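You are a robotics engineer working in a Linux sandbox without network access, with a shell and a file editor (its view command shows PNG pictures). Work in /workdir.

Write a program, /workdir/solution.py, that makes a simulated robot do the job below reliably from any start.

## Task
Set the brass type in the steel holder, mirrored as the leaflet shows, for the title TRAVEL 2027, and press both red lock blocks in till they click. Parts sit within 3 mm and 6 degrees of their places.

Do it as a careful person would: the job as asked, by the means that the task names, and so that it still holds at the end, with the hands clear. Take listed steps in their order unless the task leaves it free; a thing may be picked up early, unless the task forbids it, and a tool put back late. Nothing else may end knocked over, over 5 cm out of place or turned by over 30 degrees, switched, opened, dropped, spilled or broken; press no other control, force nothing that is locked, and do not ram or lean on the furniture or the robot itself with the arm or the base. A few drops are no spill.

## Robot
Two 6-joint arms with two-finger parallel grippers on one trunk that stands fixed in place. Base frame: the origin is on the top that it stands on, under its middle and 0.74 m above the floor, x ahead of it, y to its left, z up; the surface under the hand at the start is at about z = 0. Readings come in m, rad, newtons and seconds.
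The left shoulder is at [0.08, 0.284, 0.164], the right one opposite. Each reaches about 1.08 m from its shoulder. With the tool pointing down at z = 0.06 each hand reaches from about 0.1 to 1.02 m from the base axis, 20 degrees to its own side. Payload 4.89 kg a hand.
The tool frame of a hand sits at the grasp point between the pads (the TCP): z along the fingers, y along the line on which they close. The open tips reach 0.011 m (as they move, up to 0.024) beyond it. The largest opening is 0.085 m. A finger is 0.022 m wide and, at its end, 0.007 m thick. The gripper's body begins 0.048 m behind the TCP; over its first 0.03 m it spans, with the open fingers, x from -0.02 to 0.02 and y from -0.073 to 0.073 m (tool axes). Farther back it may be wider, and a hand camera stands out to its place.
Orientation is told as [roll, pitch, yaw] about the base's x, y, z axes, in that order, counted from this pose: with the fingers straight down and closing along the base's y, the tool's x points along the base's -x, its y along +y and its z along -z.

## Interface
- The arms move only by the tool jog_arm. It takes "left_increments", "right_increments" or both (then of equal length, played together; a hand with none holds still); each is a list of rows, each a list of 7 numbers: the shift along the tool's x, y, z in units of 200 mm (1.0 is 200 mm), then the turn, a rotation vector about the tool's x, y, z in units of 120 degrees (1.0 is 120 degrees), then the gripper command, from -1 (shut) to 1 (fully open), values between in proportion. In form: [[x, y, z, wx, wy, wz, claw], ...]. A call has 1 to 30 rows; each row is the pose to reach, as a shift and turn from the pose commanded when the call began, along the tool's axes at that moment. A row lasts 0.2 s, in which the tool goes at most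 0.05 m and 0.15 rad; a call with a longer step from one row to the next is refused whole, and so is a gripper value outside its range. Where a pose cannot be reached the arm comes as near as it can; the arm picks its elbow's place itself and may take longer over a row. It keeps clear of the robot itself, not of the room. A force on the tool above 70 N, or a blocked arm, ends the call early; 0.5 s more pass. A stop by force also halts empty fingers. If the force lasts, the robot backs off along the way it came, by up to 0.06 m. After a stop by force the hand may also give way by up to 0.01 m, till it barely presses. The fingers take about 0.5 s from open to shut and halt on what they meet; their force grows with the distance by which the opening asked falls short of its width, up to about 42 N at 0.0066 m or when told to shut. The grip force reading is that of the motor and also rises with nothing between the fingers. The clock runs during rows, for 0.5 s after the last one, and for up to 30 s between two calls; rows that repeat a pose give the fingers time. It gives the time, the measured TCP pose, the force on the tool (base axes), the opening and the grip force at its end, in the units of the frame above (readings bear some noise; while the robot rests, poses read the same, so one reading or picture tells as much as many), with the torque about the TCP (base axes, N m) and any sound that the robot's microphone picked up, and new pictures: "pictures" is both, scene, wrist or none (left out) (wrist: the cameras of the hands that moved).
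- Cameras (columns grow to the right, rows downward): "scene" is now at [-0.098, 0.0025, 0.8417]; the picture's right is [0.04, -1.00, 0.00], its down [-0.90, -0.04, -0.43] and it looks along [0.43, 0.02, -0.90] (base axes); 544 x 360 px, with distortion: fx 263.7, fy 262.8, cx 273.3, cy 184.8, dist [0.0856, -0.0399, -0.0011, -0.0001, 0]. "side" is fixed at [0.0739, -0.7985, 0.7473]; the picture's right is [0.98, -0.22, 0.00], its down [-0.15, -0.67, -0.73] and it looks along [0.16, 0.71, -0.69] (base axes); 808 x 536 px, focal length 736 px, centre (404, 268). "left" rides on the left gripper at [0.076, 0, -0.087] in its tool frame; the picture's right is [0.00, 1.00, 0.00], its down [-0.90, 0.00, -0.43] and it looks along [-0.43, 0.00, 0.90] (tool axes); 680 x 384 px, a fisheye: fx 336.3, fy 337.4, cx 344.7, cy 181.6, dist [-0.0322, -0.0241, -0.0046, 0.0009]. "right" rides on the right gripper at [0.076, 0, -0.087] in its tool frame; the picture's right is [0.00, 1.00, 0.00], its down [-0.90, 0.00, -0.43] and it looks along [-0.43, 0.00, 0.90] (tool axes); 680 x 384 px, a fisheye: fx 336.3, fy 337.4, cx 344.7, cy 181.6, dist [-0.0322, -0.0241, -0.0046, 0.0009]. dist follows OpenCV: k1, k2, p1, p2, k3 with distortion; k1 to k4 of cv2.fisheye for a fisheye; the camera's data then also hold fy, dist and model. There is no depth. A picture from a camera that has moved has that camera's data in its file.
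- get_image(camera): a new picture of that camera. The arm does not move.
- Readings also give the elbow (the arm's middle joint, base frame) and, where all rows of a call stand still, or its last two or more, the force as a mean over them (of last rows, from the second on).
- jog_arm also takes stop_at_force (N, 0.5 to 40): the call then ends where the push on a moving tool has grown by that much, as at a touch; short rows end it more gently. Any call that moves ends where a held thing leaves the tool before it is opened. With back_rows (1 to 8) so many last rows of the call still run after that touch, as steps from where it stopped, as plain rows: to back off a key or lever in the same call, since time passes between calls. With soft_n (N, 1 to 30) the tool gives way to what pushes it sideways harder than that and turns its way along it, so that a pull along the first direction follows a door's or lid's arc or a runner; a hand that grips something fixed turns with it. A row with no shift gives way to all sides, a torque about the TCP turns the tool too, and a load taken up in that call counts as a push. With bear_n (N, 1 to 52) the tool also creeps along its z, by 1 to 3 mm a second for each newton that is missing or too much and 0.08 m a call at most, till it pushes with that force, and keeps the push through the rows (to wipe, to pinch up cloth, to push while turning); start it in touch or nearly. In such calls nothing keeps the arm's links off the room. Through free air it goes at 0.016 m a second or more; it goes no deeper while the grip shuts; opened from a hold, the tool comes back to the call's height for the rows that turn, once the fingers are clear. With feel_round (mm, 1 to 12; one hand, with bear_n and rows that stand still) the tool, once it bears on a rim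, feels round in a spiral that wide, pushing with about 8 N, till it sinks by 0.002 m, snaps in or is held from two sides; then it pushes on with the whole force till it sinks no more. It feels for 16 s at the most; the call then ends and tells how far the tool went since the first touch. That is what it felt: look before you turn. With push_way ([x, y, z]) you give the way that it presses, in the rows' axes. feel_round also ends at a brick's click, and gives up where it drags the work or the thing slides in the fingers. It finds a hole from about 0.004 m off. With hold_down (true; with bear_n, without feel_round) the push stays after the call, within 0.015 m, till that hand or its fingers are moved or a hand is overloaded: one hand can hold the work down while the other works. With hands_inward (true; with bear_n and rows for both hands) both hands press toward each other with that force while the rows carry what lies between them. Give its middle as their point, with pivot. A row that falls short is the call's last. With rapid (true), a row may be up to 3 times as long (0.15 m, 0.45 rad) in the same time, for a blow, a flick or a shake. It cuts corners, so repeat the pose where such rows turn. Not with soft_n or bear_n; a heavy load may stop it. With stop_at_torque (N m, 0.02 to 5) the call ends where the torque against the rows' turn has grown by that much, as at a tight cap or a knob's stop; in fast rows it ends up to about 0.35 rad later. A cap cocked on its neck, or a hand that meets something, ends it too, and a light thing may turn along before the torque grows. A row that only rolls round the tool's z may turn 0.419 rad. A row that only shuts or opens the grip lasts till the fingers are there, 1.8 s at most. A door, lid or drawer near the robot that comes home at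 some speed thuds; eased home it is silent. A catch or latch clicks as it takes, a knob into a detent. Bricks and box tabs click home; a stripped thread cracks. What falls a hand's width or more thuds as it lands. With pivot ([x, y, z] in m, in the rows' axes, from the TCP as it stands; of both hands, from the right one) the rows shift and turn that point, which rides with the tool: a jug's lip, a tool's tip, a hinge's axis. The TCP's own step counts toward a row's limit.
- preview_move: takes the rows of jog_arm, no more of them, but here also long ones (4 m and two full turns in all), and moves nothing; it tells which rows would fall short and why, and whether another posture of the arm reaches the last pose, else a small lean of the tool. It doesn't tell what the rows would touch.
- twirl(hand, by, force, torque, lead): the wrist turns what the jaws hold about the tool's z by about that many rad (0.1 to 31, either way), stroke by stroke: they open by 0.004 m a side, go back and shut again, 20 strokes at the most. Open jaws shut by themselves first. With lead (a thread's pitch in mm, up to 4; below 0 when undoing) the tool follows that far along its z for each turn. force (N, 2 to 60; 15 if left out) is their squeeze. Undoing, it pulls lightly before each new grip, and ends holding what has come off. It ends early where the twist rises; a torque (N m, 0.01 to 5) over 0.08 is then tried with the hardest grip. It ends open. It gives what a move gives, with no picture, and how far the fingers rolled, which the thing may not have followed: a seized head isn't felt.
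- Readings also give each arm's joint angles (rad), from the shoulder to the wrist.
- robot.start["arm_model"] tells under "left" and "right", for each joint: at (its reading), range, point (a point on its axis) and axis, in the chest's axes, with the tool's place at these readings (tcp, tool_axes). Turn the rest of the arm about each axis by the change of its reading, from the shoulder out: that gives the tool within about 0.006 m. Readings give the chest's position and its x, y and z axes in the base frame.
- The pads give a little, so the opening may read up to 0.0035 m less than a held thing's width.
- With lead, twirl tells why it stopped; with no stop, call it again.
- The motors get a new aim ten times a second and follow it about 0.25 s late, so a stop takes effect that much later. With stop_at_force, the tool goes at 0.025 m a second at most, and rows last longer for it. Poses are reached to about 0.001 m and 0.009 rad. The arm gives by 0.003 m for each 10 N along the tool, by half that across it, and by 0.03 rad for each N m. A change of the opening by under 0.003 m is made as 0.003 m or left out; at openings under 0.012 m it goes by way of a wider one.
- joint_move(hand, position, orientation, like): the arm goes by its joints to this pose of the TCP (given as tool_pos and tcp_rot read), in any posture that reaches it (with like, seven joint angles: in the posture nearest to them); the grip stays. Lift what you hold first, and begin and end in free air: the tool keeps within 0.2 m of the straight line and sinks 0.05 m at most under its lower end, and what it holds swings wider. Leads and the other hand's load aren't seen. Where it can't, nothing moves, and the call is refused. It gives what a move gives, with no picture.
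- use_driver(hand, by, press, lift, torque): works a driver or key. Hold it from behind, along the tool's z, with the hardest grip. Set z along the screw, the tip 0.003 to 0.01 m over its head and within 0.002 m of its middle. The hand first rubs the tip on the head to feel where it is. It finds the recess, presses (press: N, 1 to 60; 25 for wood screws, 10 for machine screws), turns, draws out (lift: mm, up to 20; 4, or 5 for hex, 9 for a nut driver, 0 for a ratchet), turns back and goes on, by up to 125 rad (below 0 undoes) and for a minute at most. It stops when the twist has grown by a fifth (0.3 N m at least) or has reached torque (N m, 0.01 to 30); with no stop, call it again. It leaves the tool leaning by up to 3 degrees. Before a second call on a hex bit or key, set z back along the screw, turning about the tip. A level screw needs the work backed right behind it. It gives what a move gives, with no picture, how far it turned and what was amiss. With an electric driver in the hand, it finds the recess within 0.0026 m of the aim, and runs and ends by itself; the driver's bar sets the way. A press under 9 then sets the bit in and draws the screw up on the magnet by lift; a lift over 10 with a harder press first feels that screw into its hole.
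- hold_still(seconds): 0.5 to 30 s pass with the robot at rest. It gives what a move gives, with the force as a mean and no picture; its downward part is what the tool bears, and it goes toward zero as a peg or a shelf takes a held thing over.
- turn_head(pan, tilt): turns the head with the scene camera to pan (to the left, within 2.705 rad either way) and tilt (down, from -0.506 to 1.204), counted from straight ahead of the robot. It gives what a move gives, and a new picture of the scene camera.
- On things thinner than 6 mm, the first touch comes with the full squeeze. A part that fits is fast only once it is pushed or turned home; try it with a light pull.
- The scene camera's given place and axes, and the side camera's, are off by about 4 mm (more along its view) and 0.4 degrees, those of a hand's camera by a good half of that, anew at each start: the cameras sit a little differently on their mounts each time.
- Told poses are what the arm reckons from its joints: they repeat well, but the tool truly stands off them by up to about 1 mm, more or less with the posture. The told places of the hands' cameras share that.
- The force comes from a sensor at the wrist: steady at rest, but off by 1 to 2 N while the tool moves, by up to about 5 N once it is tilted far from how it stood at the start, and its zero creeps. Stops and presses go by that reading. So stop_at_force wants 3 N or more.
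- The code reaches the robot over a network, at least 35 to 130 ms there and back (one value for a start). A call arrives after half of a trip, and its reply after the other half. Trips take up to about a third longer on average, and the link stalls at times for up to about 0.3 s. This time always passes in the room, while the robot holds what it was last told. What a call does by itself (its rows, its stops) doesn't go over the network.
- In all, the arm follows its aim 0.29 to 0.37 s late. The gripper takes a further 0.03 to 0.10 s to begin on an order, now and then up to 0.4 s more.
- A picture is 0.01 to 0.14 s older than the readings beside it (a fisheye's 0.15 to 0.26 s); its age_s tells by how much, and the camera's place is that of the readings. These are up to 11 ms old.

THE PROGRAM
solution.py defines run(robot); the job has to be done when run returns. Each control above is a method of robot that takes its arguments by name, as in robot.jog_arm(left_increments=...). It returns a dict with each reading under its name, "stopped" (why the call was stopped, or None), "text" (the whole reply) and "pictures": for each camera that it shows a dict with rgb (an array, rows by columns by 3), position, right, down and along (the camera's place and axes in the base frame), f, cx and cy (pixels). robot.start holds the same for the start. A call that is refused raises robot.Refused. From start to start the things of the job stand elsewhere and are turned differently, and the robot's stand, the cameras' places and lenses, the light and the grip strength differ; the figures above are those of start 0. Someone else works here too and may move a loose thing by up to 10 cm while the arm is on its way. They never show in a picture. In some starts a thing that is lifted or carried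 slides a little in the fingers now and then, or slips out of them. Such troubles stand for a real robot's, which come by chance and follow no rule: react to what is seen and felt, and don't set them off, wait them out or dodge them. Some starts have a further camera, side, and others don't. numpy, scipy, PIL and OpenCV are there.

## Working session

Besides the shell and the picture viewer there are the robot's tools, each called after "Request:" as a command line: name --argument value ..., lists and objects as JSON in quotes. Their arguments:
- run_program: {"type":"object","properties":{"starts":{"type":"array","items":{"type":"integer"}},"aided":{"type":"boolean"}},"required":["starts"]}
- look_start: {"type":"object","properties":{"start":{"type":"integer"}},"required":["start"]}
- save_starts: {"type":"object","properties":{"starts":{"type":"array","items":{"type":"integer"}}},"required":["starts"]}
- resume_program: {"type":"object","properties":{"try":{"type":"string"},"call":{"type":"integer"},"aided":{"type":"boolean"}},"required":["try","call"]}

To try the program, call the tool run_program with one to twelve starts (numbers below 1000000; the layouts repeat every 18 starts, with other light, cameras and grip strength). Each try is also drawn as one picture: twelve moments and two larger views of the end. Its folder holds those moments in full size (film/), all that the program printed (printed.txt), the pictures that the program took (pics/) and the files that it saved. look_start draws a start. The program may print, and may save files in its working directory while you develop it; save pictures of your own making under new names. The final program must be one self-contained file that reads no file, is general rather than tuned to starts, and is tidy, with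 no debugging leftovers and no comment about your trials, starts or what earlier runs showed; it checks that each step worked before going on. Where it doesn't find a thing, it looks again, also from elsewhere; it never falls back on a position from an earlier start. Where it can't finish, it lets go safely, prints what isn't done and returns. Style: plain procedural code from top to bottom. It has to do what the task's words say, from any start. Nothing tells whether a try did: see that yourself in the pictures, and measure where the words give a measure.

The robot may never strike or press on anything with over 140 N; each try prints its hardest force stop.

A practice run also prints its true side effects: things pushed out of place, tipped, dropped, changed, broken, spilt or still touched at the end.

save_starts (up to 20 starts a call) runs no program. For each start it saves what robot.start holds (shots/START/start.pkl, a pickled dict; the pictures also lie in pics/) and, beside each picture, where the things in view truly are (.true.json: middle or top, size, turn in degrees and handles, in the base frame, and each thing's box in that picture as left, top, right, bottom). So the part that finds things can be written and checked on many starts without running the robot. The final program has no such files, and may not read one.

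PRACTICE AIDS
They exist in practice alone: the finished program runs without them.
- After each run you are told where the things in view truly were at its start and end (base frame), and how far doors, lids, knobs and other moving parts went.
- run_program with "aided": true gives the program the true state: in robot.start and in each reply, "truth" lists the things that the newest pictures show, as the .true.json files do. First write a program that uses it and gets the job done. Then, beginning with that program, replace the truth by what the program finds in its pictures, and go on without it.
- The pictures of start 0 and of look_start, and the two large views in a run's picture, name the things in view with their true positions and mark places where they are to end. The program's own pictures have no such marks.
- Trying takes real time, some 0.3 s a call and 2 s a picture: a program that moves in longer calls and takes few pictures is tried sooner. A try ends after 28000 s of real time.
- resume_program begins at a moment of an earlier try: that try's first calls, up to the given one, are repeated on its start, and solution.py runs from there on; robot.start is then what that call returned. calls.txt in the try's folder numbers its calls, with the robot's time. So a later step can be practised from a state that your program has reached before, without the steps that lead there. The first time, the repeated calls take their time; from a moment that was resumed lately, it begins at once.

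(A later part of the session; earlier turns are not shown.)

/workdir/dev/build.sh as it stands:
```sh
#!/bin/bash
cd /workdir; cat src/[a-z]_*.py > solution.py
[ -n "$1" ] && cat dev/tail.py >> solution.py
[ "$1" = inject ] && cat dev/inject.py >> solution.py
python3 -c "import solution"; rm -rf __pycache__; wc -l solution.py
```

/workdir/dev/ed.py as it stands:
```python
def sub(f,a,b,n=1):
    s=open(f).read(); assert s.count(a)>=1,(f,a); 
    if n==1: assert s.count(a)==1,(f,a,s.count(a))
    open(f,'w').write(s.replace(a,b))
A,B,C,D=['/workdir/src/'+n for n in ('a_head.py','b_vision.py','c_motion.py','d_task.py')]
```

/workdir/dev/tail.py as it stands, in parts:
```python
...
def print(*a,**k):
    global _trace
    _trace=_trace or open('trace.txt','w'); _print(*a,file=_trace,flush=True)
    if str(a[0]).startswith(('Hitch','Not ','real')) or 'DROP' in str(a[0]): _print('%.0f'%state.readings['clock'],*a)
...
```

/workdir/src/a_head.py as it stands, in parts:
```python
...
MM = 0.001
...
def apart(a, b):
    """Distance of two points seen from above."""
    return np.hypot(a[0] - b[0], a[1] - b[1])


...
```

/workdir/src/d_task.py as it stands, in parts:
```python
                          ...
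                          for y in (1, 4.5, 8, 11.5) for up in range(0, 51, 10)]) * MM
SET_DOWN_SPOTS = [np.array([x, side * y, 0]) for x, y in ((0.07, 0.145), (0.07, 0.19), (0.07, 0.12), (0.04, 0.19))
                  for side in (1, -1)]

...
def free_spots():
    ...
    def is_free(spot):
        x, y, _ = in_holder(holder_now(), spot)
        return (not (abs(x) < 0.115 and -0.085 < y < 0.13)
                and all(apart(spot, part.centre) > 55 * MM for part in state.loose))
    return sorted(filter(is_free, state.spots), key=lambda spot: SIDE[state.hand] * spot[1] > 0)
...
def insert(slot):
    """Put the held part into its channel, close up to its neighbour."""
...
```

```bash
cd /workdir && python3 - <<'E'
import sys; sys.path.insert(0,'dev')
from ed import *
sub(D,'''SET_DOWN_SPOTS = [np.array([x, side * y, 0]) for x, y in ((0.07, 0.145), (0.07, 0.19), (0.07, 0.12), (0.04, 0.19))
                  for side in (1, -1)]''','''SET_DOWN_SPOTS = [np.array([x, side * y, 0]) * MM for side in (1, -1) for x, y in
                  [(70, 145), (70, 205), (25, 180), (70, 120), (70, 175), (40, 205), (70, 230), (25, 232), (70, 100)]]''')
sub(D,'''all(apart(spot, part.centre) > 55 * MM for part''','''all(apart(spot, part.centre) > 50 * MM for part''')
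E
dev/build.sh dev; cp -r src dev/src_v7
```

```text
1592 solution.py
```

Request:
run_program --starts '[78,84,86,87,88,89,90,91,96,98,99,100]' --aided true

```text
start 78: the program ran to its end; ended at 1709 s after 832 calls; force stops 0; side effects: none; picture: runs/037_start78/film.png
truly, at the start (base frame, m): steel type holder middle [0.192, 0.066, 0.015], turned -90.0 degrees; letter t type middle [0.221, 0.264, 0.02], turned -90.0 degrees; letter r type middle [0.229, -0.225, 0.02], turned -88.0 degrees; letter a type middle [0.159, 0.316, 0.02], turned -90.0 degrees; letter v type middle [0.225, -0.121, 0.02], turned -88.0 degrees; letter e type middle [0.221, 0.368, 0.02], turned -90.0 degrees; letter l type middle [0.131, -0.271, 0.012], turned -44.0 degrees; diamond type middle [0.227, -0.173, 0.02], turned -88.0 degrees; figure two type middle [0.171, 0.409, 0.012], turned -109.0 degrees; figure nought type middle [0.221, 0.316, 0.02], turned -90.0 degrees; figure two type middle [0.224, -0.069, 0.02], turned -88.0 degrees; figure seven type middle [0.214, -0.28, 0.009], turned 145.0 degrees; diamond type middle [0.102, 0.192, 0.009], turned -176.0 degrees; red lock block middle [0.236, 0.412, 0.013], turned 62.0 degrees; red lock block middle [0.167, -0.227, 0.021], turned -88.0 degrees; type leaflet middle [0.434, 0.087, 0.133], turned -73.0 degrees
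truly, at the end (base frame, m): steel type holder middle [0.192, 0.066, 0.015], turned -90.0 degrees; letter t type middle [0.188, 0.009, 0.03], turned -90.0 degrees; letter r type middle [0.189, 0.027, 0.03], turned -90.0 degrees; letter a type middle [0.189, 0.045, 0.03], turned -90.0 degrees; letter v type middle [0.189, 0.063, 0.03], turned -90.0 degrees; letter e type middle [0.19, 0.081, 0.03], turned -90.0 degrees; letter l type middle [0.189, 0.099, 0.03], turned -90.0 degrees; diamond type middle [0.145, 0.099, 0.03], turned -90.0 degrees; figure two type middle [0.145, 0.063, 0.03], turned -90.0 degrees; figure nought type middle [0.145, 0.045, 0.03], turned -90.0 degrees; figure two type middle [0.145, 0.027, 0.03], turned -90.0 degrees; figure seven type middle [0.145, 0.081, 0.03], turned -90.0 degrees; diamond type middle [0.145, 0.009, 0.03], turned -90.0 degrees; red lock block middle [0.146, 0.121, 0.031], turned 89.0 degrees; red lock block middle [0.19, 0.12, 0.031], turned -91.0 degrees
136 Hitch with the R: a part slipped out of the fingers.
387 Hitch with the R: a part slipped out of the fingers.
498 Hitch with the R: a part slipped out of the fingers.
602 Hitch with the R: the R is not where it was seen.
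1218 Hitch with the 2: a part slipped out of the fingers.
1451 Hitch with the 7: the 7 has shifted in the fingers.
1708 real 2095.119367837906

start 84: the program ran to its end; ended at 1160 s after 592 calls; force stops 0; side effects: none; picture: runs/037_start84/film.png
truly, at the start (base frame, m): steel type holder middle [0.226, 0.02, 0.015], turned 99.0 degrees; letter t type middle [0.245, 0.361, 0.012], turned -67.0 degrees; letter r type middle [0.259, -0.17, 0.012], turned -4.0 degrees; letter a type middle [0.159, 0.266, 0.02], turned -90.0 degrees; letter v type middle [0.221, -0.174, 0.02], turned -90.0 degrees; letter e type middle [0.221, 0.318, 0.02], turned -90.0 degrees; letter l type middle [0.102, -0.266, 0.009], turned -169.0 degrees; diamond type middle [0.221, -0.226, 0.02], turned -90.0 degrees; figure two type middle [0.187, 0.355, 0.012], turned 90.0 degrees; figure nought type middle [0.221, 0.266, 0.02], turned -90.0 degrees; figure two type middle [0.221, -0.122, 0.02], turned -90.0 degrees; figure seven type middle [0.177, -0.327, 0.012], turned -150.0 degrees; diamond type middle [0.221, 0.162, 0.02], turned -90.0 degrees; red lock block middle [0.159, 0.318, 0.021], turned -90.0 degrees; red lock block middle [0.125, -0.32, 0.013], turned -133.0 degrees; type leaflet middle [0.426, 0.027, 0.133], turned -91.0 degrees
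truly, at the end (base frame, m): steel type holder middle [0.226, 0.02, 0.015], turned 99.0 degrees; letter t type middle [0.22, 0.077, 0.03], turned 99.0 degrees; letter r type middle [0.223, 0.059, 0.03], turned 99.0 degrees; letter a type middle [0.226, 0.041, 0.03], turned 99.0 degrees; letter v type middle [0.229, 0.024, 0.03], turned 99.0 degrees; letter e type middle [0.232, 0.006, 0.03], turned 99.0 degrees; letter l type middle [0.235, -0.012, 0.03], turned 99.0 degrees; diamond type middle [0.278, -0.005, 0.03], turned -81.0 degrees; figure two type middle [0.272, 0.031, 0.03], turned 99.0 degrees; figure nought type middle [0.269, 0.049, 0.03], turned -81.0 degrees; figure two type middle [0.266, 0.066, 0.03], turned 99.0 degrees; figure seven type middle [0.275, 0.013, 0.03], turned 99.0 degrees; diamond type middle [0.263, 0.084, 0.03], turned -81.0 degrees; red lock block middle [0.238, -0.033, 0.031], turned 99.0 degrees; red lock block middle [0.282, -0.026, 0.031], turned -82.0 degrees
346 Hitch with the L: the fingers did not close on the brass as they should.
1021 Hitch with the lock: a part slipped out of the fingers.
1160 real 1437.2104713916779

start 86: the program ran to its end; ended at 1146 s after 512 calls; force stops 0; side effects: none; picture: runs/037_start86/film.png
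truly, at the start (base frame, m): steel type holder middle [0.2, -0.03, 0.015], turned 170.0 degrees; letter t type middle [0.237, 0.16, 0.02], turned -88.0 degrees; letter r type middle [0.221, -0.328, 0.02], turned -90.0 degrees; letter a type middle [0.157, 0.318, 0.012], turned 42.0 degrees; letter v type middle [0.221, -0.224, 0.02], turned -90.0 degrees; letter e type middle [0.232, 0.264, 0.02], turned -88.0 degrees; letter l type middle [0.121, -0.262, 0.012], turned -13.0 degrees; diamond type middle [0.221, -0.276, 0.02], turned -90.0 degrees; figure two type middle [0.175, 0.157, 0.02], turned -88.0 degrees; figure nought type middle [0.121, 0.223, 0.012], turned 92.0 degrees; figure two type middle [0.221, -0.172, 0.02], turned -90.0 degrees; figure seven type middle [0.159, -0.224, 0.02], turned -90.0 degrees; diamond type middle [0.239, 0.108, 0.02], turned -88.0 degrees; red lock block middle [0.25, 0.312, 0.013], turned 160.0 degrees; red lock block middle [0.159, -0.328, 0.021], turned -90.0 degrees; type leaflet middle [0.423, -0.034, 0.133], turned -85.0 degrees
truly, at the end (base frame, m): steel type holder middle [0.2, -0.029, 0.015], turned 170.0 degrees; letter t type middle [0.144, -0.016, 0.03], turned 170.0 degrees; letter r type middle [0.162, -0.02, 0.03], turned 170.0 degrees; letter a type middle [0.18, -0.023, 0.03], turned 170.0 degrees; letter v type middle [0.198, -0.026, 0.03], turned 170.0 degrees; letter e type middle [0.215, -0.029, 0.03], turned 170.0 degrees; letter l type middle [0.233, -0.032, 0.03], turned 170.0 degrees; diamond type middle [0.241, 0.011, 0.03], turned -10.0 degrees; figure two type middle [0.17, 0.024, 0.03], turned 170.0 degrees; figure nought type middle [0.188, 0.02, 0.03], turned 170.0 degrees; figure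 two type middle [0.205, 0.018, 0.03], turned 170.0 degrees; figure seven type middle [0.223, 0.014, 0.03], turned 170.0 degrees; diamond type middle [0.152, 0.027, 0.03], turned 170.0 degrees; red lock block middle [0.262, 0.007, 0.031], turned 170.0 degrees; red lock block middle [0.254, -0.036, 0.031], turned 170.0 degrees
593 Hitch with the 2: a part slipped out of the fingers.
925 Hitch with the lock: it did not go into the channel.
1017 Hitch with the lock: the fingers did not close on the lock as they should.
1146 real 1542.0069842338562

start 87: the program ran to its end; ended at 874 s after 446 calls; force stops 0; side effects: none; picture: runs/037_start87/film.png
truly, at the start (base frame, m): steel type holder middle [0.208, 0.026, 0.015], turned 21.0 degrees; letter t type middle [0.221, 0.214, 0.02], turned -90.0 degrees; letter r type middle [0.22, -0.319, 0.012], turned -117.0 degrees; letter a type middle [0.159, 0.266, 0.02], turned -90.0 degrees; letter v type middle [0.221, -0.174, 0.02], turned -90.0 degrees; letter e type middle [0.212, 0.364, 0.012], turned 152.0 degrees; letter l type middle [0.143, -0.321, 0.012], turned 137.0 degrees; diamond type middle [0.121, -0.151, 0.012], turned -173.0 degrees; figure two type middle [0.159, 0.214, 0.02], turned -90.0 degrees; figure nought type middle [0.258, 0.257, 0.012], turned 3.0 degrees; figure two type middle [0.221, -0.122, 0.02], turned -90.0 degrees; figure seven type middle [0.117, -0.194, 0.012], turned 93.0 degrees; diamond type middle [0.221, 0.162, 0.02], turned -90.0 degrees; red lock block middle [0.159, 0.318, 0.021], turned -90.0 degrees; red lock block middle [0.159, -0.278, 0.021], turned -90.0 degrees; type leaflet middle [0.43, 0.022, 0.133], turned -89.0 degrees
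truly, at the end (base frame, m): steel type holder middle [0.208, 0.026, 0.015], turned 21.0 degrees; letter t type middle [0.263, 0.044, 0.03], turned 21.0 degrees; letter r type middle [0.246, 0.037, 0.03], turned 21.0 degrees; letter a type middle [0.229, 0.031, 0.03], turned 21.0 degrees; letter v type middle [0.212, 0.024, 0.03], turned 21.0 degrees; letter e type middle [0.195, 0.018, 0.03], turned 21.0 degrees; letter l type middle [0.178, 0.012, 0.03], turned 21.0 degrees; diamond type middle [0.194, -0.029, 0.03], turned -159.0 degrees; figure two type middle [0.261, -0.004, 0.03], turned 21.0 degrees; figure nought type middle [0.245, -0.011, 0.03], turned 21.0 degrees; figure two type middle [0.228, -0.017, 0.03], turned 21.0 degrees; figure seven type middle [0.211, -0.023, 0.03], turned 21.0 degrees; diamond type middle [0.278, 0.003, 0.03], turned -159.0 degrees; red lock block middle [0.158, 0.004, 0.031], turned -159.0 degrees; red lock block middle [0.174, -0.037, 0.031], turned 21.0 degrees
390 Hitch with the L: the L is not where it was seen.
874 real 1180.1426615715027

start 88: the program ran to its end; ended at 763 s after 385 calls; force stops 0; side effects: none; picture: runs/037_start88/film.png
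truly, at the start (base frame, m): steel type holder middle [0.212, 0.011, 0.015], turned -89.0 degrees; letter t type middle [0.221, 0.214, 0.02], turned -90.0 degrees; letter r type middle [0.221, -0.278, 0.02], turned -90.0 degrees; letter a type middle [0.159, 0.266, 0.02], turned -90.0 degrees; letter v type middle [0.221, -0.174, 0.02], turned -90.0 degrees; letter e type middle [0.221, 0.318, 0.02], turned -90.0 degrees; letter l type middle [0.145, -0.315, 0.012], turned 77.0 degrees; diamond type middle [0.266, -0.117, 0.012], turned -85.0 degrees; figure two type middle [0.159, 0.214, 0.02], turned -90.0 degrees; figure nought type middle [0.221, 0.266, 0.02], turned -90.0 degrees; figure two type middle [0.23, -0.331, 0.012], turned -123.0 degrees; figure seven type middle [0.159, -0.174, 0.02], turned -90.0 degrees; diamond type middle [0.221, 0.162, 0.02], turned -90.0 degrees; red lock block middle [0.225, 0.367, 0.013], turned -141.0 degrees; red lock block middle [0.159, -0.278, 0.021], turned -90.0 degrees; type leaflet middle [0.44, 0.005, 0.133], turned -79.0 degrees
truly, at the end (base frame, m): steel type holder middle [0.213, 0.011, 0.015], turned -89.0 degrees; letter t type middle [0.21, -0.046, 0.03], turned -89.0 degrees; letter r type middle [0.21, -0.028, 0.03], turned -89.0 degrees; letter a type middle [0.209, -0.01, 0.03], turned -89.0 degrees; letter v type middle [0.209, 0.008, 0.03], turned -89.0 degrees; letter e type middle [0.209, 0.026, 0.03], turned -89.0 degrees; letter l type middle [0.209, 0.044, 0.03], turned -89.0 degrees; diamond type middle [0.166, -0.046, 0.03], turned -89.0 degrees; figure two type middle [0.166, 0.008, 0.03], turned -89.0 degrees; figure nought type middle [0.166, -0.01, 0.03], turned -89.0 degrees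; figure two type middle [0.166, -0.028, 0.03], turned -89.0 degrees; figure seven type middle [0.165, 0.026, 0.03], turned -89.0 degrees; diamond type middle [0.165, 0.044, 0.03], turned -89.0 degrees; red lock block middle [0.165, 0.065, 0.031], turned -89.0 degrees; red lock block middle [0.209, 0.065, 0.031], turned -89.0 degrees
763 real 1056.3850588798523

start 89: the program ran to its end; ended at 877 s after 462 calls; force stops 0; side effects: none; picture: runs/037_start89/film.png
truly, at the start (base frame, m): steel type holder middle [0.218, -0.041, 0.015], turned -86.0 degrees; letter t type middle [0.221, 0.164, 0.02], turned -90.0 degrees; letter r type middle [0.159, -0.38, 0.012], turned -123.0 degrees; letter a type middle [0.159, 0.216, 0.02], turned -90.0 degrees; letter v type middle [0.112, -0.186, 0.012], turned -77.0 degrees; letter e type middle [0.221, 0.268, 0.02], turned -90.0 degrees; letter l type middle [0.159, -0.276, 0.02], turned -90.0 degrees; diamond type middle [0.221, -0.276, 0.02], turned -90.0 degrees; figure two type middle [0.159, 0.164, 0.02], turned -90.0 degrees; figure nought type middle [0.221, 0.216, 0.02], turned -90.0 degrees; figure two type middle [0.221, -0.172, 0.02], turned -90.0 degrees; figure seven type middle [0.159, -0.224, 0.02], turned -90.0 degrees; diamond type middle [0.15, 0.318, 0.012], turned -159.0 degrees; red lock block middle [0.239, 0.309, 0.013], turned 170.0 degrees; red lock block middle [0.238, -0.377, 0.013], turned 28.0 degrees; type leaflet middle [0.431, -0.009, 0.133], turned -89.0 degrees
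truly, at the end (base frame, m): steel type holder middle [0.218, -0.041, 0.015], turned -86.0 degrees; letter t type middle [0.218, -0.098, 0.03], turned -86.0 degrees; letter r type middle [0.218, -0.08, 0.03], turned -86.0 degrees; letter a type middle [0.216, -0.062, 0.03], turned -86.0 degrees; letter v type middle [0.215, -0.044, 0.03], turned -86.0 degrees; letter e type middle [0.214, -0.026, 0.03], turned -86.0 degrees; letter l type middle [0.213, -0.008, 0.03], turned -87.0 degrees; diamond type middle [0.175, -0.1, 0.03], turned -86.0 degrees; figure two type middle [0.174, -0.082, 0.03], turned -86.0 degrees; figure nought type middle [0.172, -0.065, 0.03], turned -86.0 degrees; figure two type middle [0.172, -0.047, 0.03], turned -86.0 degrees; figure seven type middle [0.171, -0.029, 0.03], turned -86.0 degrees; diamond type middle [0.169, -0.011, 0.03], turned -87.0 degrees; red lock block middle [0.168, 0.011, 0.031], turned -86.0 degrees; red lock block middle [0.212, 0.014, 0.031], turned 94.0 degrees
877 real 1192.8126363754272

start 90: the program ran to its end; ended at 896 s after 419 calls; force stops 0; side effects: none; picture: runs/037_start90/film.png
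truly, at the start (base frame, m): steel type holder middle [0.195, -0.033, 0.015], turned 91.0 degrees; letter t type middle [0.221, 0.164, 0.02], turned -90.0 degrees; letter r type middle [0.228, -0.327, 0.02], turned -90.0 degrees; letter a type middle [0.159, 0.216, 0.02], turned -90.0 degrees; letter v type middle [0.228, -0.223, 0.02], turned -90.0 degrees; letter e type middle [0.254, 0.317, 0.012], turned -179.0 degrees; letter l type middle [0.166, -0.275, 0.02], turned -90.0 degrees; diamond type middle [0.228, -0.275, 0.02], turned -90.0 degrees; figure two type middle [0.217, 0.31, 0.012], turned 75.0 degrees; figure nought type middle [0.221, 0.216, 0.02], turned -90.0 degrees; figure two type middle [0.228, -0.171, 0.02], turned -90.0 degrees; figure seven type middle [0.222, -0.368, 0.012], turned 160.0 degrees; diamond type middle [0.221, 0.112, 0.02], turned -90.0 degrees; red lock block middle [0.159, 0.268, 0.021], turned -90.0 degrees; red lock block middle [0.166, -0.327, 0.021], turned -90.0 degrees; type leaflet middle [0.435, -0.018, 0.133], turned -102.0 degrees
truly, at the end (base frame, m): steel type holder middle [0.195, -0.033, 0.015], turned 91.0 degrees; letter t type middle [0.197, 0.024, 0.03], turned 91.0 degrees; letter r type middle [0.197, 0.006, 0.03], turned 91.0 degrees; letter a type middle [0.198, -0.012, 0.03], turned 91.0 degrees; letter v type middle [0.198, -0.03, 0.03], turned 91.0 degrees; letter e type middle [0.198, -0.048, 0.03], turned 91.0 degrees; letter l type middle [0.199, -0.066, 0.03], turned 91.0 degrees; diamond type middle [0.241, 0.025, 0.03], turned -89.0 degrees; figure two type middle [0.242, -0.029, 0.03], turned 91.0 degrees; figure nought type middle [0.242, -0.011, 0.03], turned -89.0 degrees;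 figure two type middle [0.241, 0.007, 0.03], turned 91.0 degrees; figure seven type middle [0.243, -0.047, 0.03], turned 91.0 degrees; diamond type middle [0.242, -0.065, 0.03], turned -89.0 degrees; red lock block middle [0.243, -0.087, 0.031], turned -89.0 degrees; red lock block middle [0.199, -0.087, 0.031], turned 91.0 degrees
896 real 1195.4074890613556

start 91: the program ran to its end; ended at 1029 s after 516 calls; force stops 0; side effects: none; picture: runs/037_start91/film.png
truly, at the start (base frame, m): steel type holder middle [0.2, -0.09, 0.015], turned -79.0 degrees; letter t type middle [0.115, 0.131, 0.009], turned -179.0 degrees; letter r type middle [0.222, -0.378, 0.02], turned -90.0 degrees; letter a type middle [0.172, 0.165, 0.02], turned -91.0 degrees; letter v type middle [0.259, -0.322, 0.012], turned 169.0 degrees; letter e type middle [0.235, 0.216, 0.02], turned -91.0 degrees; letter l type middle [0.159, -0.326, 0.02], turned -90.0 degrees; diamond type middle [0.221, -0.326, 0.02], turned -90.0 degrees; figure two type middle [0.171, 0.113, 0.02], turned -91.0 degrees; figure nought type middle [0.162, 0.269, 0.012], turned -82.0 degrees; figure two type middle [0.221, -0.222, 0.02], turned -90.0 degrees; figure seven type middle [0.159, -0.274, 0.02], turned -90.0 degrees; diamond type middle [0.232, 0.06, 0.02], turned -91.0 degrees; red lock block middle [0.173, 0.217, 0.021], turned -91.0 degrees; red lock block middle [0.228, -0.43, 0.013], turned -17.0 degrees; type leaflet middle [0.439, -0.068, 0.133], turned -89.0 degrees
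truly, at the end (base frame, m): steel type holder middle [0.2, -0.09, 0.015], turned -79.0 degrees; letter t type middle [0.207, -0.146, 0.03], turned -79.0 degrees; letter r type middle [0.204, -0.128, 0.03], turned -79.0 degrees; letter a type middle [0.2, -0.111, 0.03], turned -79.0 degrees; letter v type middle [0.197, -0.093, 0.03], turned -79.0 degrees; letter e type middle [0.194, -0.075, 0.03], turned -79.0 degrees; letter l type middle [0.19, -0.058, 0.03], turned -79.0 degrees; diamond type middle [0.147, -0.066, 0.03], turned -79.0 degrees; figure two type middle [0.154, -0.101, 0.03], turned -79.0 degrees; figure nought type middle [0.157, -0.119, 0.03], turned -79.0 degrees; figure two type middle [0.161, -0.137, 0.03], turned -79.0 degrees; figure seven type middle [0.151, -0.084, 0.03], turned -79.0 degrees; diamond type middle [0.164, -0.154, 0.03], turned -79.0 degrees; red lock block middle [0.143, -0.045, 0.031], turned -79.0 degrees; red lock block middle [0.186, -0.037, 0.031], turned 101.0 degrees
208 Hitch with the T: a part slipped out of the fingers.
1029 real 1324.5214247703552

start 96: the program ran to its end; ended at 1306 s after 652 calls; force stops 0; side effects: none; picture: runs/037_start96/film.png
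truly, at the start (base frame, m): steel type holder middle [0.192, 0.066, 0.015], turned -90.0 degrees; letter t type middle [0.221, 0.264, 0.02], turned -90.0 degrees; letter r type middle [0.229, -0.225, 0.02], turned -88.0 degrees; letter a type middle [0.159, 0.316, 0.02], turned -90.0 degrees; letter v type middle [0.225, -0.121, 0.02], turned -88.0 degrees; letter e type middle [0.221, 0.368, 0.02], turned -90.0 degrees; letter l type middle [0.131, -0.271, 0.012], turned -44.0 degrees; diamond type middle [0.227, -0.173, 0.02], turned -88.0 degrees; figure two type middle [0.171, 0.409, 0.012], turned -109.0 degrees; figure nought type middle [0.221, 0.316, 0.02], turned -90.0 degrees; figure two type middle [0.224, -0.069, 0.02], turned -88.0 degrees; figure seven type middle [0.214, -0.28, 0.009], turned 145.0 degrees; diamond type middle [0.102, 0.192, 0.009], turned -176.0 degrees; red lock block middle [0.236, 0.412, 0.013], turned 62.0 degrees; red lock block middle [0.167, -0.227, 0.021], turned -88.0 degrees; type leaflet middle [0.434, 0.087, 0.133], turned -73.0 degrees
truly, at the end (base frame, m): steel type holder middle [0.192, 0.066, 0.015], turned -90.0 degrees; letter t type middle [0.189, 0.009, 0.03], turned -90.0 degrees; letter r type middle [0.189, 0.027, 0.03], turned -90.0 degrees; letter a type middle [0.189, 0.045, 0.03], turned -90.0 degrees; letter v type middle [0.189, 0.063, 0.03], turned -90.0 degrees; letter e type middle [0.189, 0.081, 0.03], turned -90.0 degrees; letter l type middle [0.19, 0.099, 0.03], turned -90.0 degrees; diamond type middle [0.146, 0.099, 0.03], turned -90.0 degrees; figure two type middle [0.145, 0.063, 0.03], turned -90.0 degrees; figure nought type middle [0.145, 0.045, 0.03], turned -90.0 degrees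; figure two type middle [0.145, 0.027, 0.03], turned -90.0 degrees; figure seven type middle [0.145, 0.081, 0.03], turned -90.0 degrees; diamond type middle [0.144, 0.009, 0.03], turned -90.0 degrees; red lock block middle [0.146, 0.121, 0.031], turned 90.0 degrees; red lock block middle [0.19, 0.12, 0.031], turned -91.0 degrees
86 Hitch with the T: a part slipped out of the fingers.
591 Hitch with the A: the A is not where it was seen.
1306 real 1630.5766348838806

start 98: the program ran to its end; ended at 1093 s after 524 calls; force stops 0; side effects: none; picture: runs/037_start98/film.png
truly, at the start (base frame, m): steel type holder middle [0.164, 0.0, 0.015], turned 175.0 degrees; letter t type middle [0.221, 0.214, 0.02], turned -90.0 degrees; letter r type middle [0.177, -0.328, 0.012], turned 23.0 degrees; letter a type middle [0.159, 0.266, 0.02], turned -90.0 degrees; letter v type middle [0.121, -0.248, 0.012], turned 178.0 degrees; letter e type middle [0.221, 0.318, 0.02], turned -90.0 degrees; letter l type middle [0.159, -0.226, 0.02], turned -90.0 degrees; diamond type middle [0.221, -0.226, 0.02], turned -90.0 degrees; figure two type middle [0.159, 0.214, 0.02], turned -90.0 degrees; figure nought type middle [0.175, 0.371, 0.012], turned -152.0 degrees; figure two type middle [0.221, -0.122, 0.02], turned -90.0 degrees; figure seven type middle [0.159, -0.174, 0.02], turned -90.0 degrees; diamond type middle [0.121, 0.139, 0.012], turned -91.0 degrees; red lock block middle [0.222, 0.361, 0.013], turned 167.0 degrees; red lock block middle [0.127, -0.32, 0.013], turned 108.0 degrees; type leaflet middle [0.42, 0.055, 0.133], turned -107.0 degrees
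truly, at the end (base frame, m): steel type holder middle [0.164, 0.0, 0.015], turned 175.0 degrees; letter t type middle [0.108, 0.008, 0.03], turned 175.0 degrees; letter r type middle [0.125, 0.006, 0.03], turned 175.0 degrees; letter a type middle [0.143, 0.005, 0.03], turned 175.0 degrees; letter v type middle [0.161, 0.003, 0.03], turned 175.0 degrees; letter e type middle [0.179, 0.002, 0.03], turned 175.0 degrees; letter l type middle [0.197, 0.0, 0.03], turned 175.0 degrees; diamond type middle [0.111, 0.052, 0.03], turned -5.0 degrees; figure two type middle [0.129, 0.05, 0.03], turned 175.0 degrees; figure nought type middle [0.147, 0.049, 0.03], turned -5.0 degrees; figure two type middle [0.165, 0.047, 0.03], turned 175.0 degrees; figure seven type middle [0.183, 0.045, 0.03], turned 175.0 degrees; diamond type middle [0.201, 0.044, 0.03], turned -5.0 degrees; red lock block middle [0.222, 0.042, 0.031], turned -5.0 degrees; red lock block middle [0.219, -0.002, 0.031], turned -5.0 degrees
1093 real 1410.3419260978699

start 99: the program ran to its end; ended at 1367 s after 701 calls; force stops 0; side effects: none; picture: runs/037_start99/film.png
truly, at the start (base frame, m): steel type holder middle [0.229, 0.012, 0.015], turned -88.0 degrees; letter t type middle [0.221, 0.214, 0.02], turned -90.0 degrees; letter r type middle [0.13, -0.33, 0.012], turned -49.0 degrees; letter a type middle [0.159, 0.266, 0.02], turned -90.0 degrees; letter v type middle [0.221, -0.174, 0.02], turned -90.0 degrees; letter e type middle [0.151, 0.368, 0.012], turned -6.0 degrees; letter l type middle [0.159, -0.226, 0.02], turned -90.0 degrees; diamond type middle [0.221, -0.226, 0.02], turned -90.0 degrees; figure two type middle [0.159, 0.214, 0.02], turned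 -90.0 degrees; figure nought type middle [0.224, 0.36, 0.012], turned 49.0 degrees; figure two type middle [0.1, -0.138, 0.009], turned 2.0 degrees; figure seven type middle [0.159, -0.174, 0.02], turned -90.0 degrees; diamond type middle [0.221, 0.162, 0.02], turned -90.0 degrees; red lock block middle [0.159, 0.318, 0.021], turned -90.0 degrees; red lock block middle [0.159, -0.278, 0.021], turned -90.0 degrees; type leaflet middle [0.438, -0.011, 0.133], turned -93.0 degrees
truly, at the end (base frame, m): steel type holder middle [0.229, 0.012, 0.015], turned -88.0 degrees; letter t type middle [0.228, -0.045, 0.03], turned -88.0 degrees; letter r type middle [0.228, -0.027, 0.03], turned -88.0 degrees; letter a type middle [0.227, -0.009, 0.03], turned -88.0 degrees; letter v type middle [0.227, 0.009, 0.03], turned -88.0 degrees; letter e type middle [0.226, 0.027, 0.03], turned -88.0 degrees; letter l type middle [0.225, 0.045, 0.03], turned -88.0 degrees; diamond type middle [0.181, 0.043, 0.03], turned -88.0 degrees; figure two type middle [0.182, 0.007, 0.03], turned -88.0 degrees; figure nought type middle [0.183, -0.011, 0.03], turned 92.0 degrees; figure two type middle [0.184, -0.029, 0.03], turned -88.0 degrees; figure seven type middle [0.182, 0.025, 0.03], turned -88.0 degrees; diamond type middle [0.184, -0.047, 0.03], turned -88.0 degrees; red lock block middle [0.18, 0.065, 0.031], turned -88.0 degrees; red lock block middle [0.224, 0.066, 0.031], turned -88.0 degrees
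87 Hitch with the T: the T has shifted in the fingers.
215 Hitch with the R: a part slipped out of the fingers.
455 Hitch with the R: a part slipped out of the fingers.
805 Hitch with the lock: a part slipped out of the fingers.
863 Hitch with the lock: a part slipped out of the fingers.
1151 Hitch with the lock: a part slipped out of the fingers.
1367 real 1741.7079050540924

start 100: the program ran to its end; ended at 909 s after 469 calls; force stops 0; side effects: none; picture: runs/037_start100/film.png
truly, at the start (base frame, m): steel type holder middle [0.202, -0.068, 0.015], turned 82.0 degrees; letter t type middle [0.221, 0.114, 0.02], turned -90.0 degrees; letter r type middle [0.169, -0.426, 0.012], turned -64.0 degrees; letter a type middle [0.159, 0.166, 0.02], turned -90.0 degrees; letter v type middle [0.121, -0.292, 0.012], turned 13.0 degrees; letter e type middle [0.221, 0.218, 0.02], turned -90.0 degrees; letter l type middle [0.159, -0.326, 0.02], turned -90.0 degrees; diamond type middle [0.263, -0.305, 0.012], turned 23.0 degrees; figure two type middle [0.221, 0.264, 0.012], turned 2.0 degrees; figure nought type middle [0.221, 0.166, 0.02], turned -90.0 degrees; figure two type middle [0.221, -0.222, 0.02], turned -90.0 degrees; figure seven type middle [0.259, -0.225, 0.012], turned 166.0 degrees; diamond type middle [0.156, 0.268, 0.012], turned -118.0 degrees; red lock block middle [0.159, 0.218, 0.021], turned -90.0 degrees; red lock block middle [0.256, -0.415, 0.013], turned -34.0 degrees; teal t-shirt middle [0.433, -0.68, 0.03], its own corners (two of the hem, then the upper outer ends) [[0.356, -0.659, 0.002], [0.422, -0.709, 0.005], [0.421, -0.766, 0.001], [0.378, -0.591, 0.001]], the middle of its top edge [0.532, -0.705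, 0.009], 18% lying open
truly, at the end (base frame, m): steel type holder middle [0.202, -0.068, 0.015], turned 82.0 degrees; letter t type middle [0.213, -0.012, 0.03], turned 82.0 degrees; letter r type middle [0.211, -0.03, 0.03], turned 82.0 degrees; letter a type middle [0.208, -0.048, 0.03], turned 82.0 degrees; letter v type middle [0.206, -0.066, 0.03], turned 82.0 degrees; letter e type middle [0.203, -0.084, 0.03], turned 82.0 degrees; letter l type middle [0.201, -0.101, 0.03], turned 82.0 degrees; diamond type middle [0.257, -0.019, 0.03], turned -98.0 degrees; figure two type middle [0.249, -0.072, 0.03], turned 82.0 degrees; figure nought type middle [0.252, -0.054, 0.03], turned -98.0 degrees; figure two type middle [0.255, -0.037, 0.03], turned 82.0 degrees; figure seven type middle [0.247, -0.09, 0.03], turned 82.0 degrees; diamond type middle [0.244, -0.108, 0.03], turned -99.0 degrees; red lock block middle [0.241, -0.129, 0.031], turned -99.0 degrees; red lock block middle [0.197, -0.123, 0.031], turned -99.0 degrees
909 real 1188.2916810512543
```

```bash
cd /workdir && awk '$1>860 && $1<1120 || /^Hitch with the lock/' runs/037_start86/trace.txt | cut -c1-210 | grep -v "fit_holder"; grep -h "refit(view, lock" runs/03[157]_*/trace.txt | grep "s0.00) ->" | python3 -c "
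import sys,re,numpy as np
o=[]
for l in sys.stdin:
    m=re.findall(r'lock\[([^\]]*)\] y(\S+) up\[[^\]]*\] s([\d.]+)',l)
    if len(m)==2: o.append((round((float(m[1][1])-float(m[0][1])+90)%180-90,1),float(m[1][2])))
print(sorted(o))"
```

```text
 874.1   stock 4 views [lock[251.2 312.7  13. ] y160.4 up[0. 0. 1.] s0.70?] gone []
 874.1 r pick(lock[251.2 312.7  13. ] y160.4 up[0. 0. 1.] s0.70, 5.9403, 0, 0.0030)
 886.4 r   refit(view, lock[251.2 312.7  13. ] y160.4 up[0. 0. 1.] s0.70) -> lock[251.6 312.7  13. ] y160.1 up[0. 0. 1.] s0.82
 890.4 r   touch([254.4 311.7  30.5]) -> 0.0046
 897.6 r insert(slot:lock)
 900.8 r   refit(view, lock[265.9   6.3  67.5] y169.8 up[-0. -0.  1.] s0.00) -> lock[265.6   6.7  67.4] y165.6 up[-0. -0.  1.] s0.69
 903.5 r   touch([268.1   6.4  72.4]) -> 0.0000
 905.1 r   touch([261.2   7.7  72.4], 4, 0.0015) -> 0.0034
 907.1 r   touch([265.5   6.9  57.9]) -> 0.0115
 920.7     jog {'bear_n': 8, 'feel_round': 3} [260.6   7.9  64.4] w 0.0164 stopped in row 1 (right hand): it sank and bears again, or is held from two sides; the commanded pose is now the measured one []
 925.4     jog {'bear_n': 8, 'feel_round': 3} [260.6   7.2  64.6] w 0.0164 stopped in row 1 (right hand): it sank and bears again, or is held from two sides; the commanded pose is now the measured one []
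Hitch with the lock: it did not go into the channel.
 926.9 r set_down([-0.0873, -0.4363, 0.2618, -0.7854, 3.0543, 2.7053, 3.4034, 2.3562], -0.0070)
 933.0 r   touch([ 72.2 144.8  33.5]) -> 0.0108
 953.1   stock 4 views 0 views gone ['lock']
 953.1 r examine(lock[ 70.8 145.6  13. ] y175.0 up[0. 0. 1.] s0.00?)
1003.8   stock 4 views [lock[ 79.2 144.5  13. ] y-9.4 up[0. 0. 1.] s0.71?] gone []
1003.8 r pick(lock[ 79.2 144.5  13. ] y170.6 up[0. 0. 1.] s0.71, 6.1196, 0, 0.0030)
1011.9 r   refit(view, lock[ 79.2 144.5  13. ] y170.6 up[0. 0. 1.] s0.71) -> lock[ 79.1 144.4  13. ] y170.3 up[0. 0. 1.] s0.87
1015.8 r   touch([ 82.  143.9  30.5]) -> 0.0000
Hitch with the lock: the fingers did not close on the lock as they should.
1041.2   stock 4 views [lock[ 38.8 230.9  13. ] y-3.8 up[0. 0. 1.] s0.74?] gone []
1041.2 r examine(lock[ 38.8 230.9  13. ] y-3.8 up[0. 0. 1.] s0.74?)
1068.8   stock 4 views [lock[ 39.6 229.6  13. ] y177.0 up[0. 0. 1.] s0.72?] gone []
1068.8 r pick(lock[ 39.6 229.6  13. ] y177.0 up[0. 0. 1.] s0.72, 6.2312, 0, 0.0030)
1078.3 r   refit(view, lock[ 39.6 229.6  13. ] y177.0 up[0. 0. 1.] s0.72) -> lock[ 39.8 230.1  13. ] y178.5 up[0. 0. 1.] s0.84
1082.1 r   touch([ 42.8 230.   30.5]) -> 0.0000
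1088.9 r insert(slot:lock)
1092.8 r   refit(view, lock[265.7   6.5  69.8] y169.8 up[-0. -0.  1.] s0.00) -> lock[265.2   6.6  69.7] y169.8 up[-0. -0.  1.] s0.73
1095.5 r   touch([268.4   6.5  72.4]) -> 0.0000
1097.3 r   touch([261.5   7.7  72.4], 4, 0.0015) -> 0.0027
1099.7 r   touch([265.    7.1  57.9]) -> 0.0030
1100.7 r press_lock(slot:lock)
1106.9 r   touch([264.6   7.   64.5]) -> 0.0051
1108.7     jog {'bear_n': 15} [264.6   7.2  69.4] w 0.0 None []
1110.6     jog {'bear_n': 30} [264.6   7.1  68.1] w 0.0 None ['heard: snap']
[(-8.1, 0.63), (-5.5, 0.61), (-4.4, 0.55), (-4.2, 0.69), (-3.7, 0.44), (-3.7, 0.68), (-3.1, 0.51), (-3.0, 0.73), (-2.9, 0.46), (-2.4, 0.4), (-2.2, 0.56), (-2.2, 0.74), (-2.0, 0.37), (-2.0, 0.62), (-2.0, 0.66), (-1.9, 0.52), (-1.6, 0.59), (-1.5, 0.72), (-1.3, 0.52), (-1.3, 0.63), (-1.2, 0.51), (-1.2, 0.57), (-1.2, 0.58), (-1.2, 0.63), (-1.2, 0.73), (-1.1, 0.61), (-1.1, 0.69), (-1.1, 0.7), (-1.1, 0.73), (-1.1, 0.79), (-1.0, 0.58), (-1.0, 0.66), (-1.0, 0.7), (-1.0, 0.78), (-0.9, 0.56), (-0.9, 0.58), (-0.9, 0.76), (-0.8, 0.65), (-0.7, 0.59), (-0.7, 0.62), (-0.7, 0.65), (-0.6, 0.55), (-0.6, 0.56), (-0.6, 0.63), (-0.6, 0.66), (-0.6, 0.66), (-0.6, 0.74), (-0.5, 0.52), (-0.5, 0.68), (-0.4, 0.48), (-0.4, 0.52), (-0.4, 0.52), (-0.4, 0.79), (-0.3, 0.48), (-0.3, 0.57), (-0.3, 0.6), (-0.3, 0.71), (-0.3, 0.74), (-0.2, 0.61), (-0.1, 0.6), (-0.1, 0.65), (-0.1, 0.65), (-0.1, 0.66), (0.0, 0.47), (0.0, 0.48), (0.0, 0.56), (0.0, 0.64), (0.0, 0.73), (0.0, 0.73), (0.1, 0.47), (0.1, 0.77), (0.2, 0.5), (0.2, 0.51), (0.2, 0.54), (0.2, 0.57), (0.2, 0.61), (0.2, 0.65), (0.2, 0.66), (0.2, 0.7), (0.2, 0.78), (0.2, 0.81), (0.3, 0.51), (0.3, 0.56), (0.3, 0.59), (0.3, 0.6), (0.3, 0.62), (0.3, 0.66), (0.3, 0.71), (0.4, 0.61), (0.4, 0.61), (0.5, 0.63), (0.5, 0.66), (0.6, 0.5), (0.6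, 0.51), (0.6, 0.61), (0.6, 0.78), (0.7, 0.59), (0.7, 0.6), (0.7, 0.66), (0.7, 0.71), (0.7, 0.73), (0.8, 0.52), (0.8, 0.6), (0.8, 0.65), (1.2, 0.59), (1.3, 0.55), (1.3, 0.6), (1.3, 0.69), (1.4, 0.46), (1.6, 0.46), (1.6, 0.65), (1.7, 0.55), (1.7, 0.73), (1.7, 0.75), (1.8, 0.63), (1.9, 0.49), (2.0, 0.56), (2.1, 0.51), (2.1, 0.59), (2.2, 0.4), (2.2, 0.51), (2.3, 0.71), (2.5, 0.56), (2.5, 0.61), (2.7, 0.46), (2.7, 0.61), (2.7, 0.63), (2.7, 0.64), (3.0, 0.61), (3.1, 0.54), (3.4, 0.64), (3.6, 0.53), (3.6, 0.55), (3.7, 0.58), (3.8, 0.35), (4.1, 0.61), (4.2, 0.42), (4.2, 0.56), (4.6, 0.5), (4.9, 0.52), (5.3, 0.57), (6.2, 0.41), (6.2, 0.57), (17.4, 0.4)]
```

```bash
cd /workdir && dev/build.sh && python3 -m pyflakes solution.py 2>&1 | head; python3 - <<'E'
import ast,re,builtins
s=open('solution.py').read(); t=ast.parse(s)
top=[]
for n in t.body:
    if isinstance(n,(ast.FunctionDef,ast.ClassDef)): top.append(n.name)
    elif isinstance(n,ast.Assign): top+=[x.id for tg in n.targets for x in ast.walk(tg) if isinstance(x,ast.Name)]
    elif isinstance(n,(ast.Import,ast.ImportFrom)): top+=[a.asname or a.name for a in n.names]
loads=[n.id for n in ast.walk(t) if isinstance(n,ast.Name) and isinstance(n.ctx,ast.Load)]
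print('unused',[n for n in top if n not in loads],'dup',[n for n in set(top) if top.count(n)>1])
for f in t.body:
    if isinstance(f,ast.FunctionDef):
        st={n.id for n in ast.walk(f) if isinstance(n,ast.Name) and isinstance(n.ctx,ast.Store)}|{n.arg for n in ast.walk(f) if isinstance(n,ast.arg)}|{n.name for n in ast.walk(f) if isinstance(n,(ast.FunctionDef,ast.ExceptHandler)) and n is not f and n.name}
        ld={n.id for n in ast.walk(f) if isinstance(n,ast.Name) and isinstance(n.ctx,ast.Load)}
        if st-ld-{'_'}: print(f.name,'unused local',st-ld-{'_'})
        if st&set(top): print(f.name,'shadows',st&set(top))
        if ld-st-set(top)-set(dir(builtins)): print(f.name,'UNDEFINED',ld-st-set(top)-set(dir(builtins)))
print('long',[(i+1,len(l)) for i,l in enumerate(s.splitlines()) if len(l)>120])
print([l.strip()[:90] for l in s.splitlines() if re.search(r'truth|open\(|pickle|print\(|trial|\brun \d|debug',l)])
E
sed -n '/^def find_holder/,/^def standardised/p' solution.py | tail -22; grep -n -B3 "^# -----" solution.py | grep -v "^--" | awk -F'[-:]' '{print}' | cut -c1-60 | head -50
```

```text
1532 solution.py
python3.13: No module named pyflakes
unused [] dup []
settle shadows {'move'}
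views_of shadows {'slant'}
prism shadows {'run'}
outline_score shadows {'inward'}
long []
['print(f"Hitch with the {slot.kind}: {hitch}.")', 'print(f"Not sure: the {part.kind} does not show in its place.")', 'print(f"Hitch: {hitch}.")', 'print(f"Not done: the {slot.kind} is not set.")']
            if 4 * MM < short < 10.5 * MM and 14 * MM < long < 22 * MM:
                marks.append(points.mean(0))
        for a, b in [(a, b) for a in marks for b in marks if abs(apart(a, b) - 44 * MM) < 4 * MM]:
            yaw = heading(a - b) - 90 * DEG
            middle = (a + b) / 2 + 72.5 * MM * about_z(yaw)[:, 0]
            guesses.append(fit_holder([view], [middle[0], middle[1], yaw], [4, 2, 1.2], covers))
    guesses = [guess for guess in guesses if guess.share > 0.45]
    return max(guesses, key=lambda guess: guess.count).holder if guesses else None


# ---------------------------------------------------------------- reading glyphs

def glyph_picture(kind, width, height, step):
    """The glyph, bright on dark, in a picture of that size and pixel pitch."""
    fine = np.zeros((round(height / MM * 10), round(width / MM * 10)), np.float32)
    middle = np.array(fine.shape[::-1]) // 2
    cv2.fillPoly(fine, [np.int32(np.reshape(line, (-1, 2)) * [1, -1] + middle) for line in GLYPHS[kind]], 1)
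    return cv2.resize(cv2.GaussianBlur(fine, (0, 0), 4), grid(width, height, step).shape[1::-1],
                      interpolation=cv2.INTER_AREA)


def standardised(values):
60-TROUBLES = (Hitch, ValueError)    # a fit that has nothin
61-
62-
63:# -------------------------------------------------------
147-    return nudged(part, np.r_[0, 0, 0, 0, tip[:2]])
148-
149-
150:# ------------------------------------------------------
242-    return sorted(filter(shows, views), key=lambda v: np
243-
244-
245:# ------------------------------------------------------
350-    return max(guesses, key=lambda guess: guess.count).h
351-
352-
353:# ------------------------------------------------------
474-    return first_of(sorted(parts, key=lambda part: -part
475-
476-
477:# ------------------------------------------------------
636-    return [part for part in best_of(found) if not any(o
637-
638-
639:# ------------------------------------------------------
891-        return hand == near
892-    return within_reach(hand, point)
893-
894:# ------------------------------------------------------
1067-        part.kind == "lock" or abs(heading((seen.axes @
1068-
1069-
1070:# -----------------------------------------------------
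1275-    move_aside(part)
1276-
1277-
1278:# -----------------------------------------------------
```

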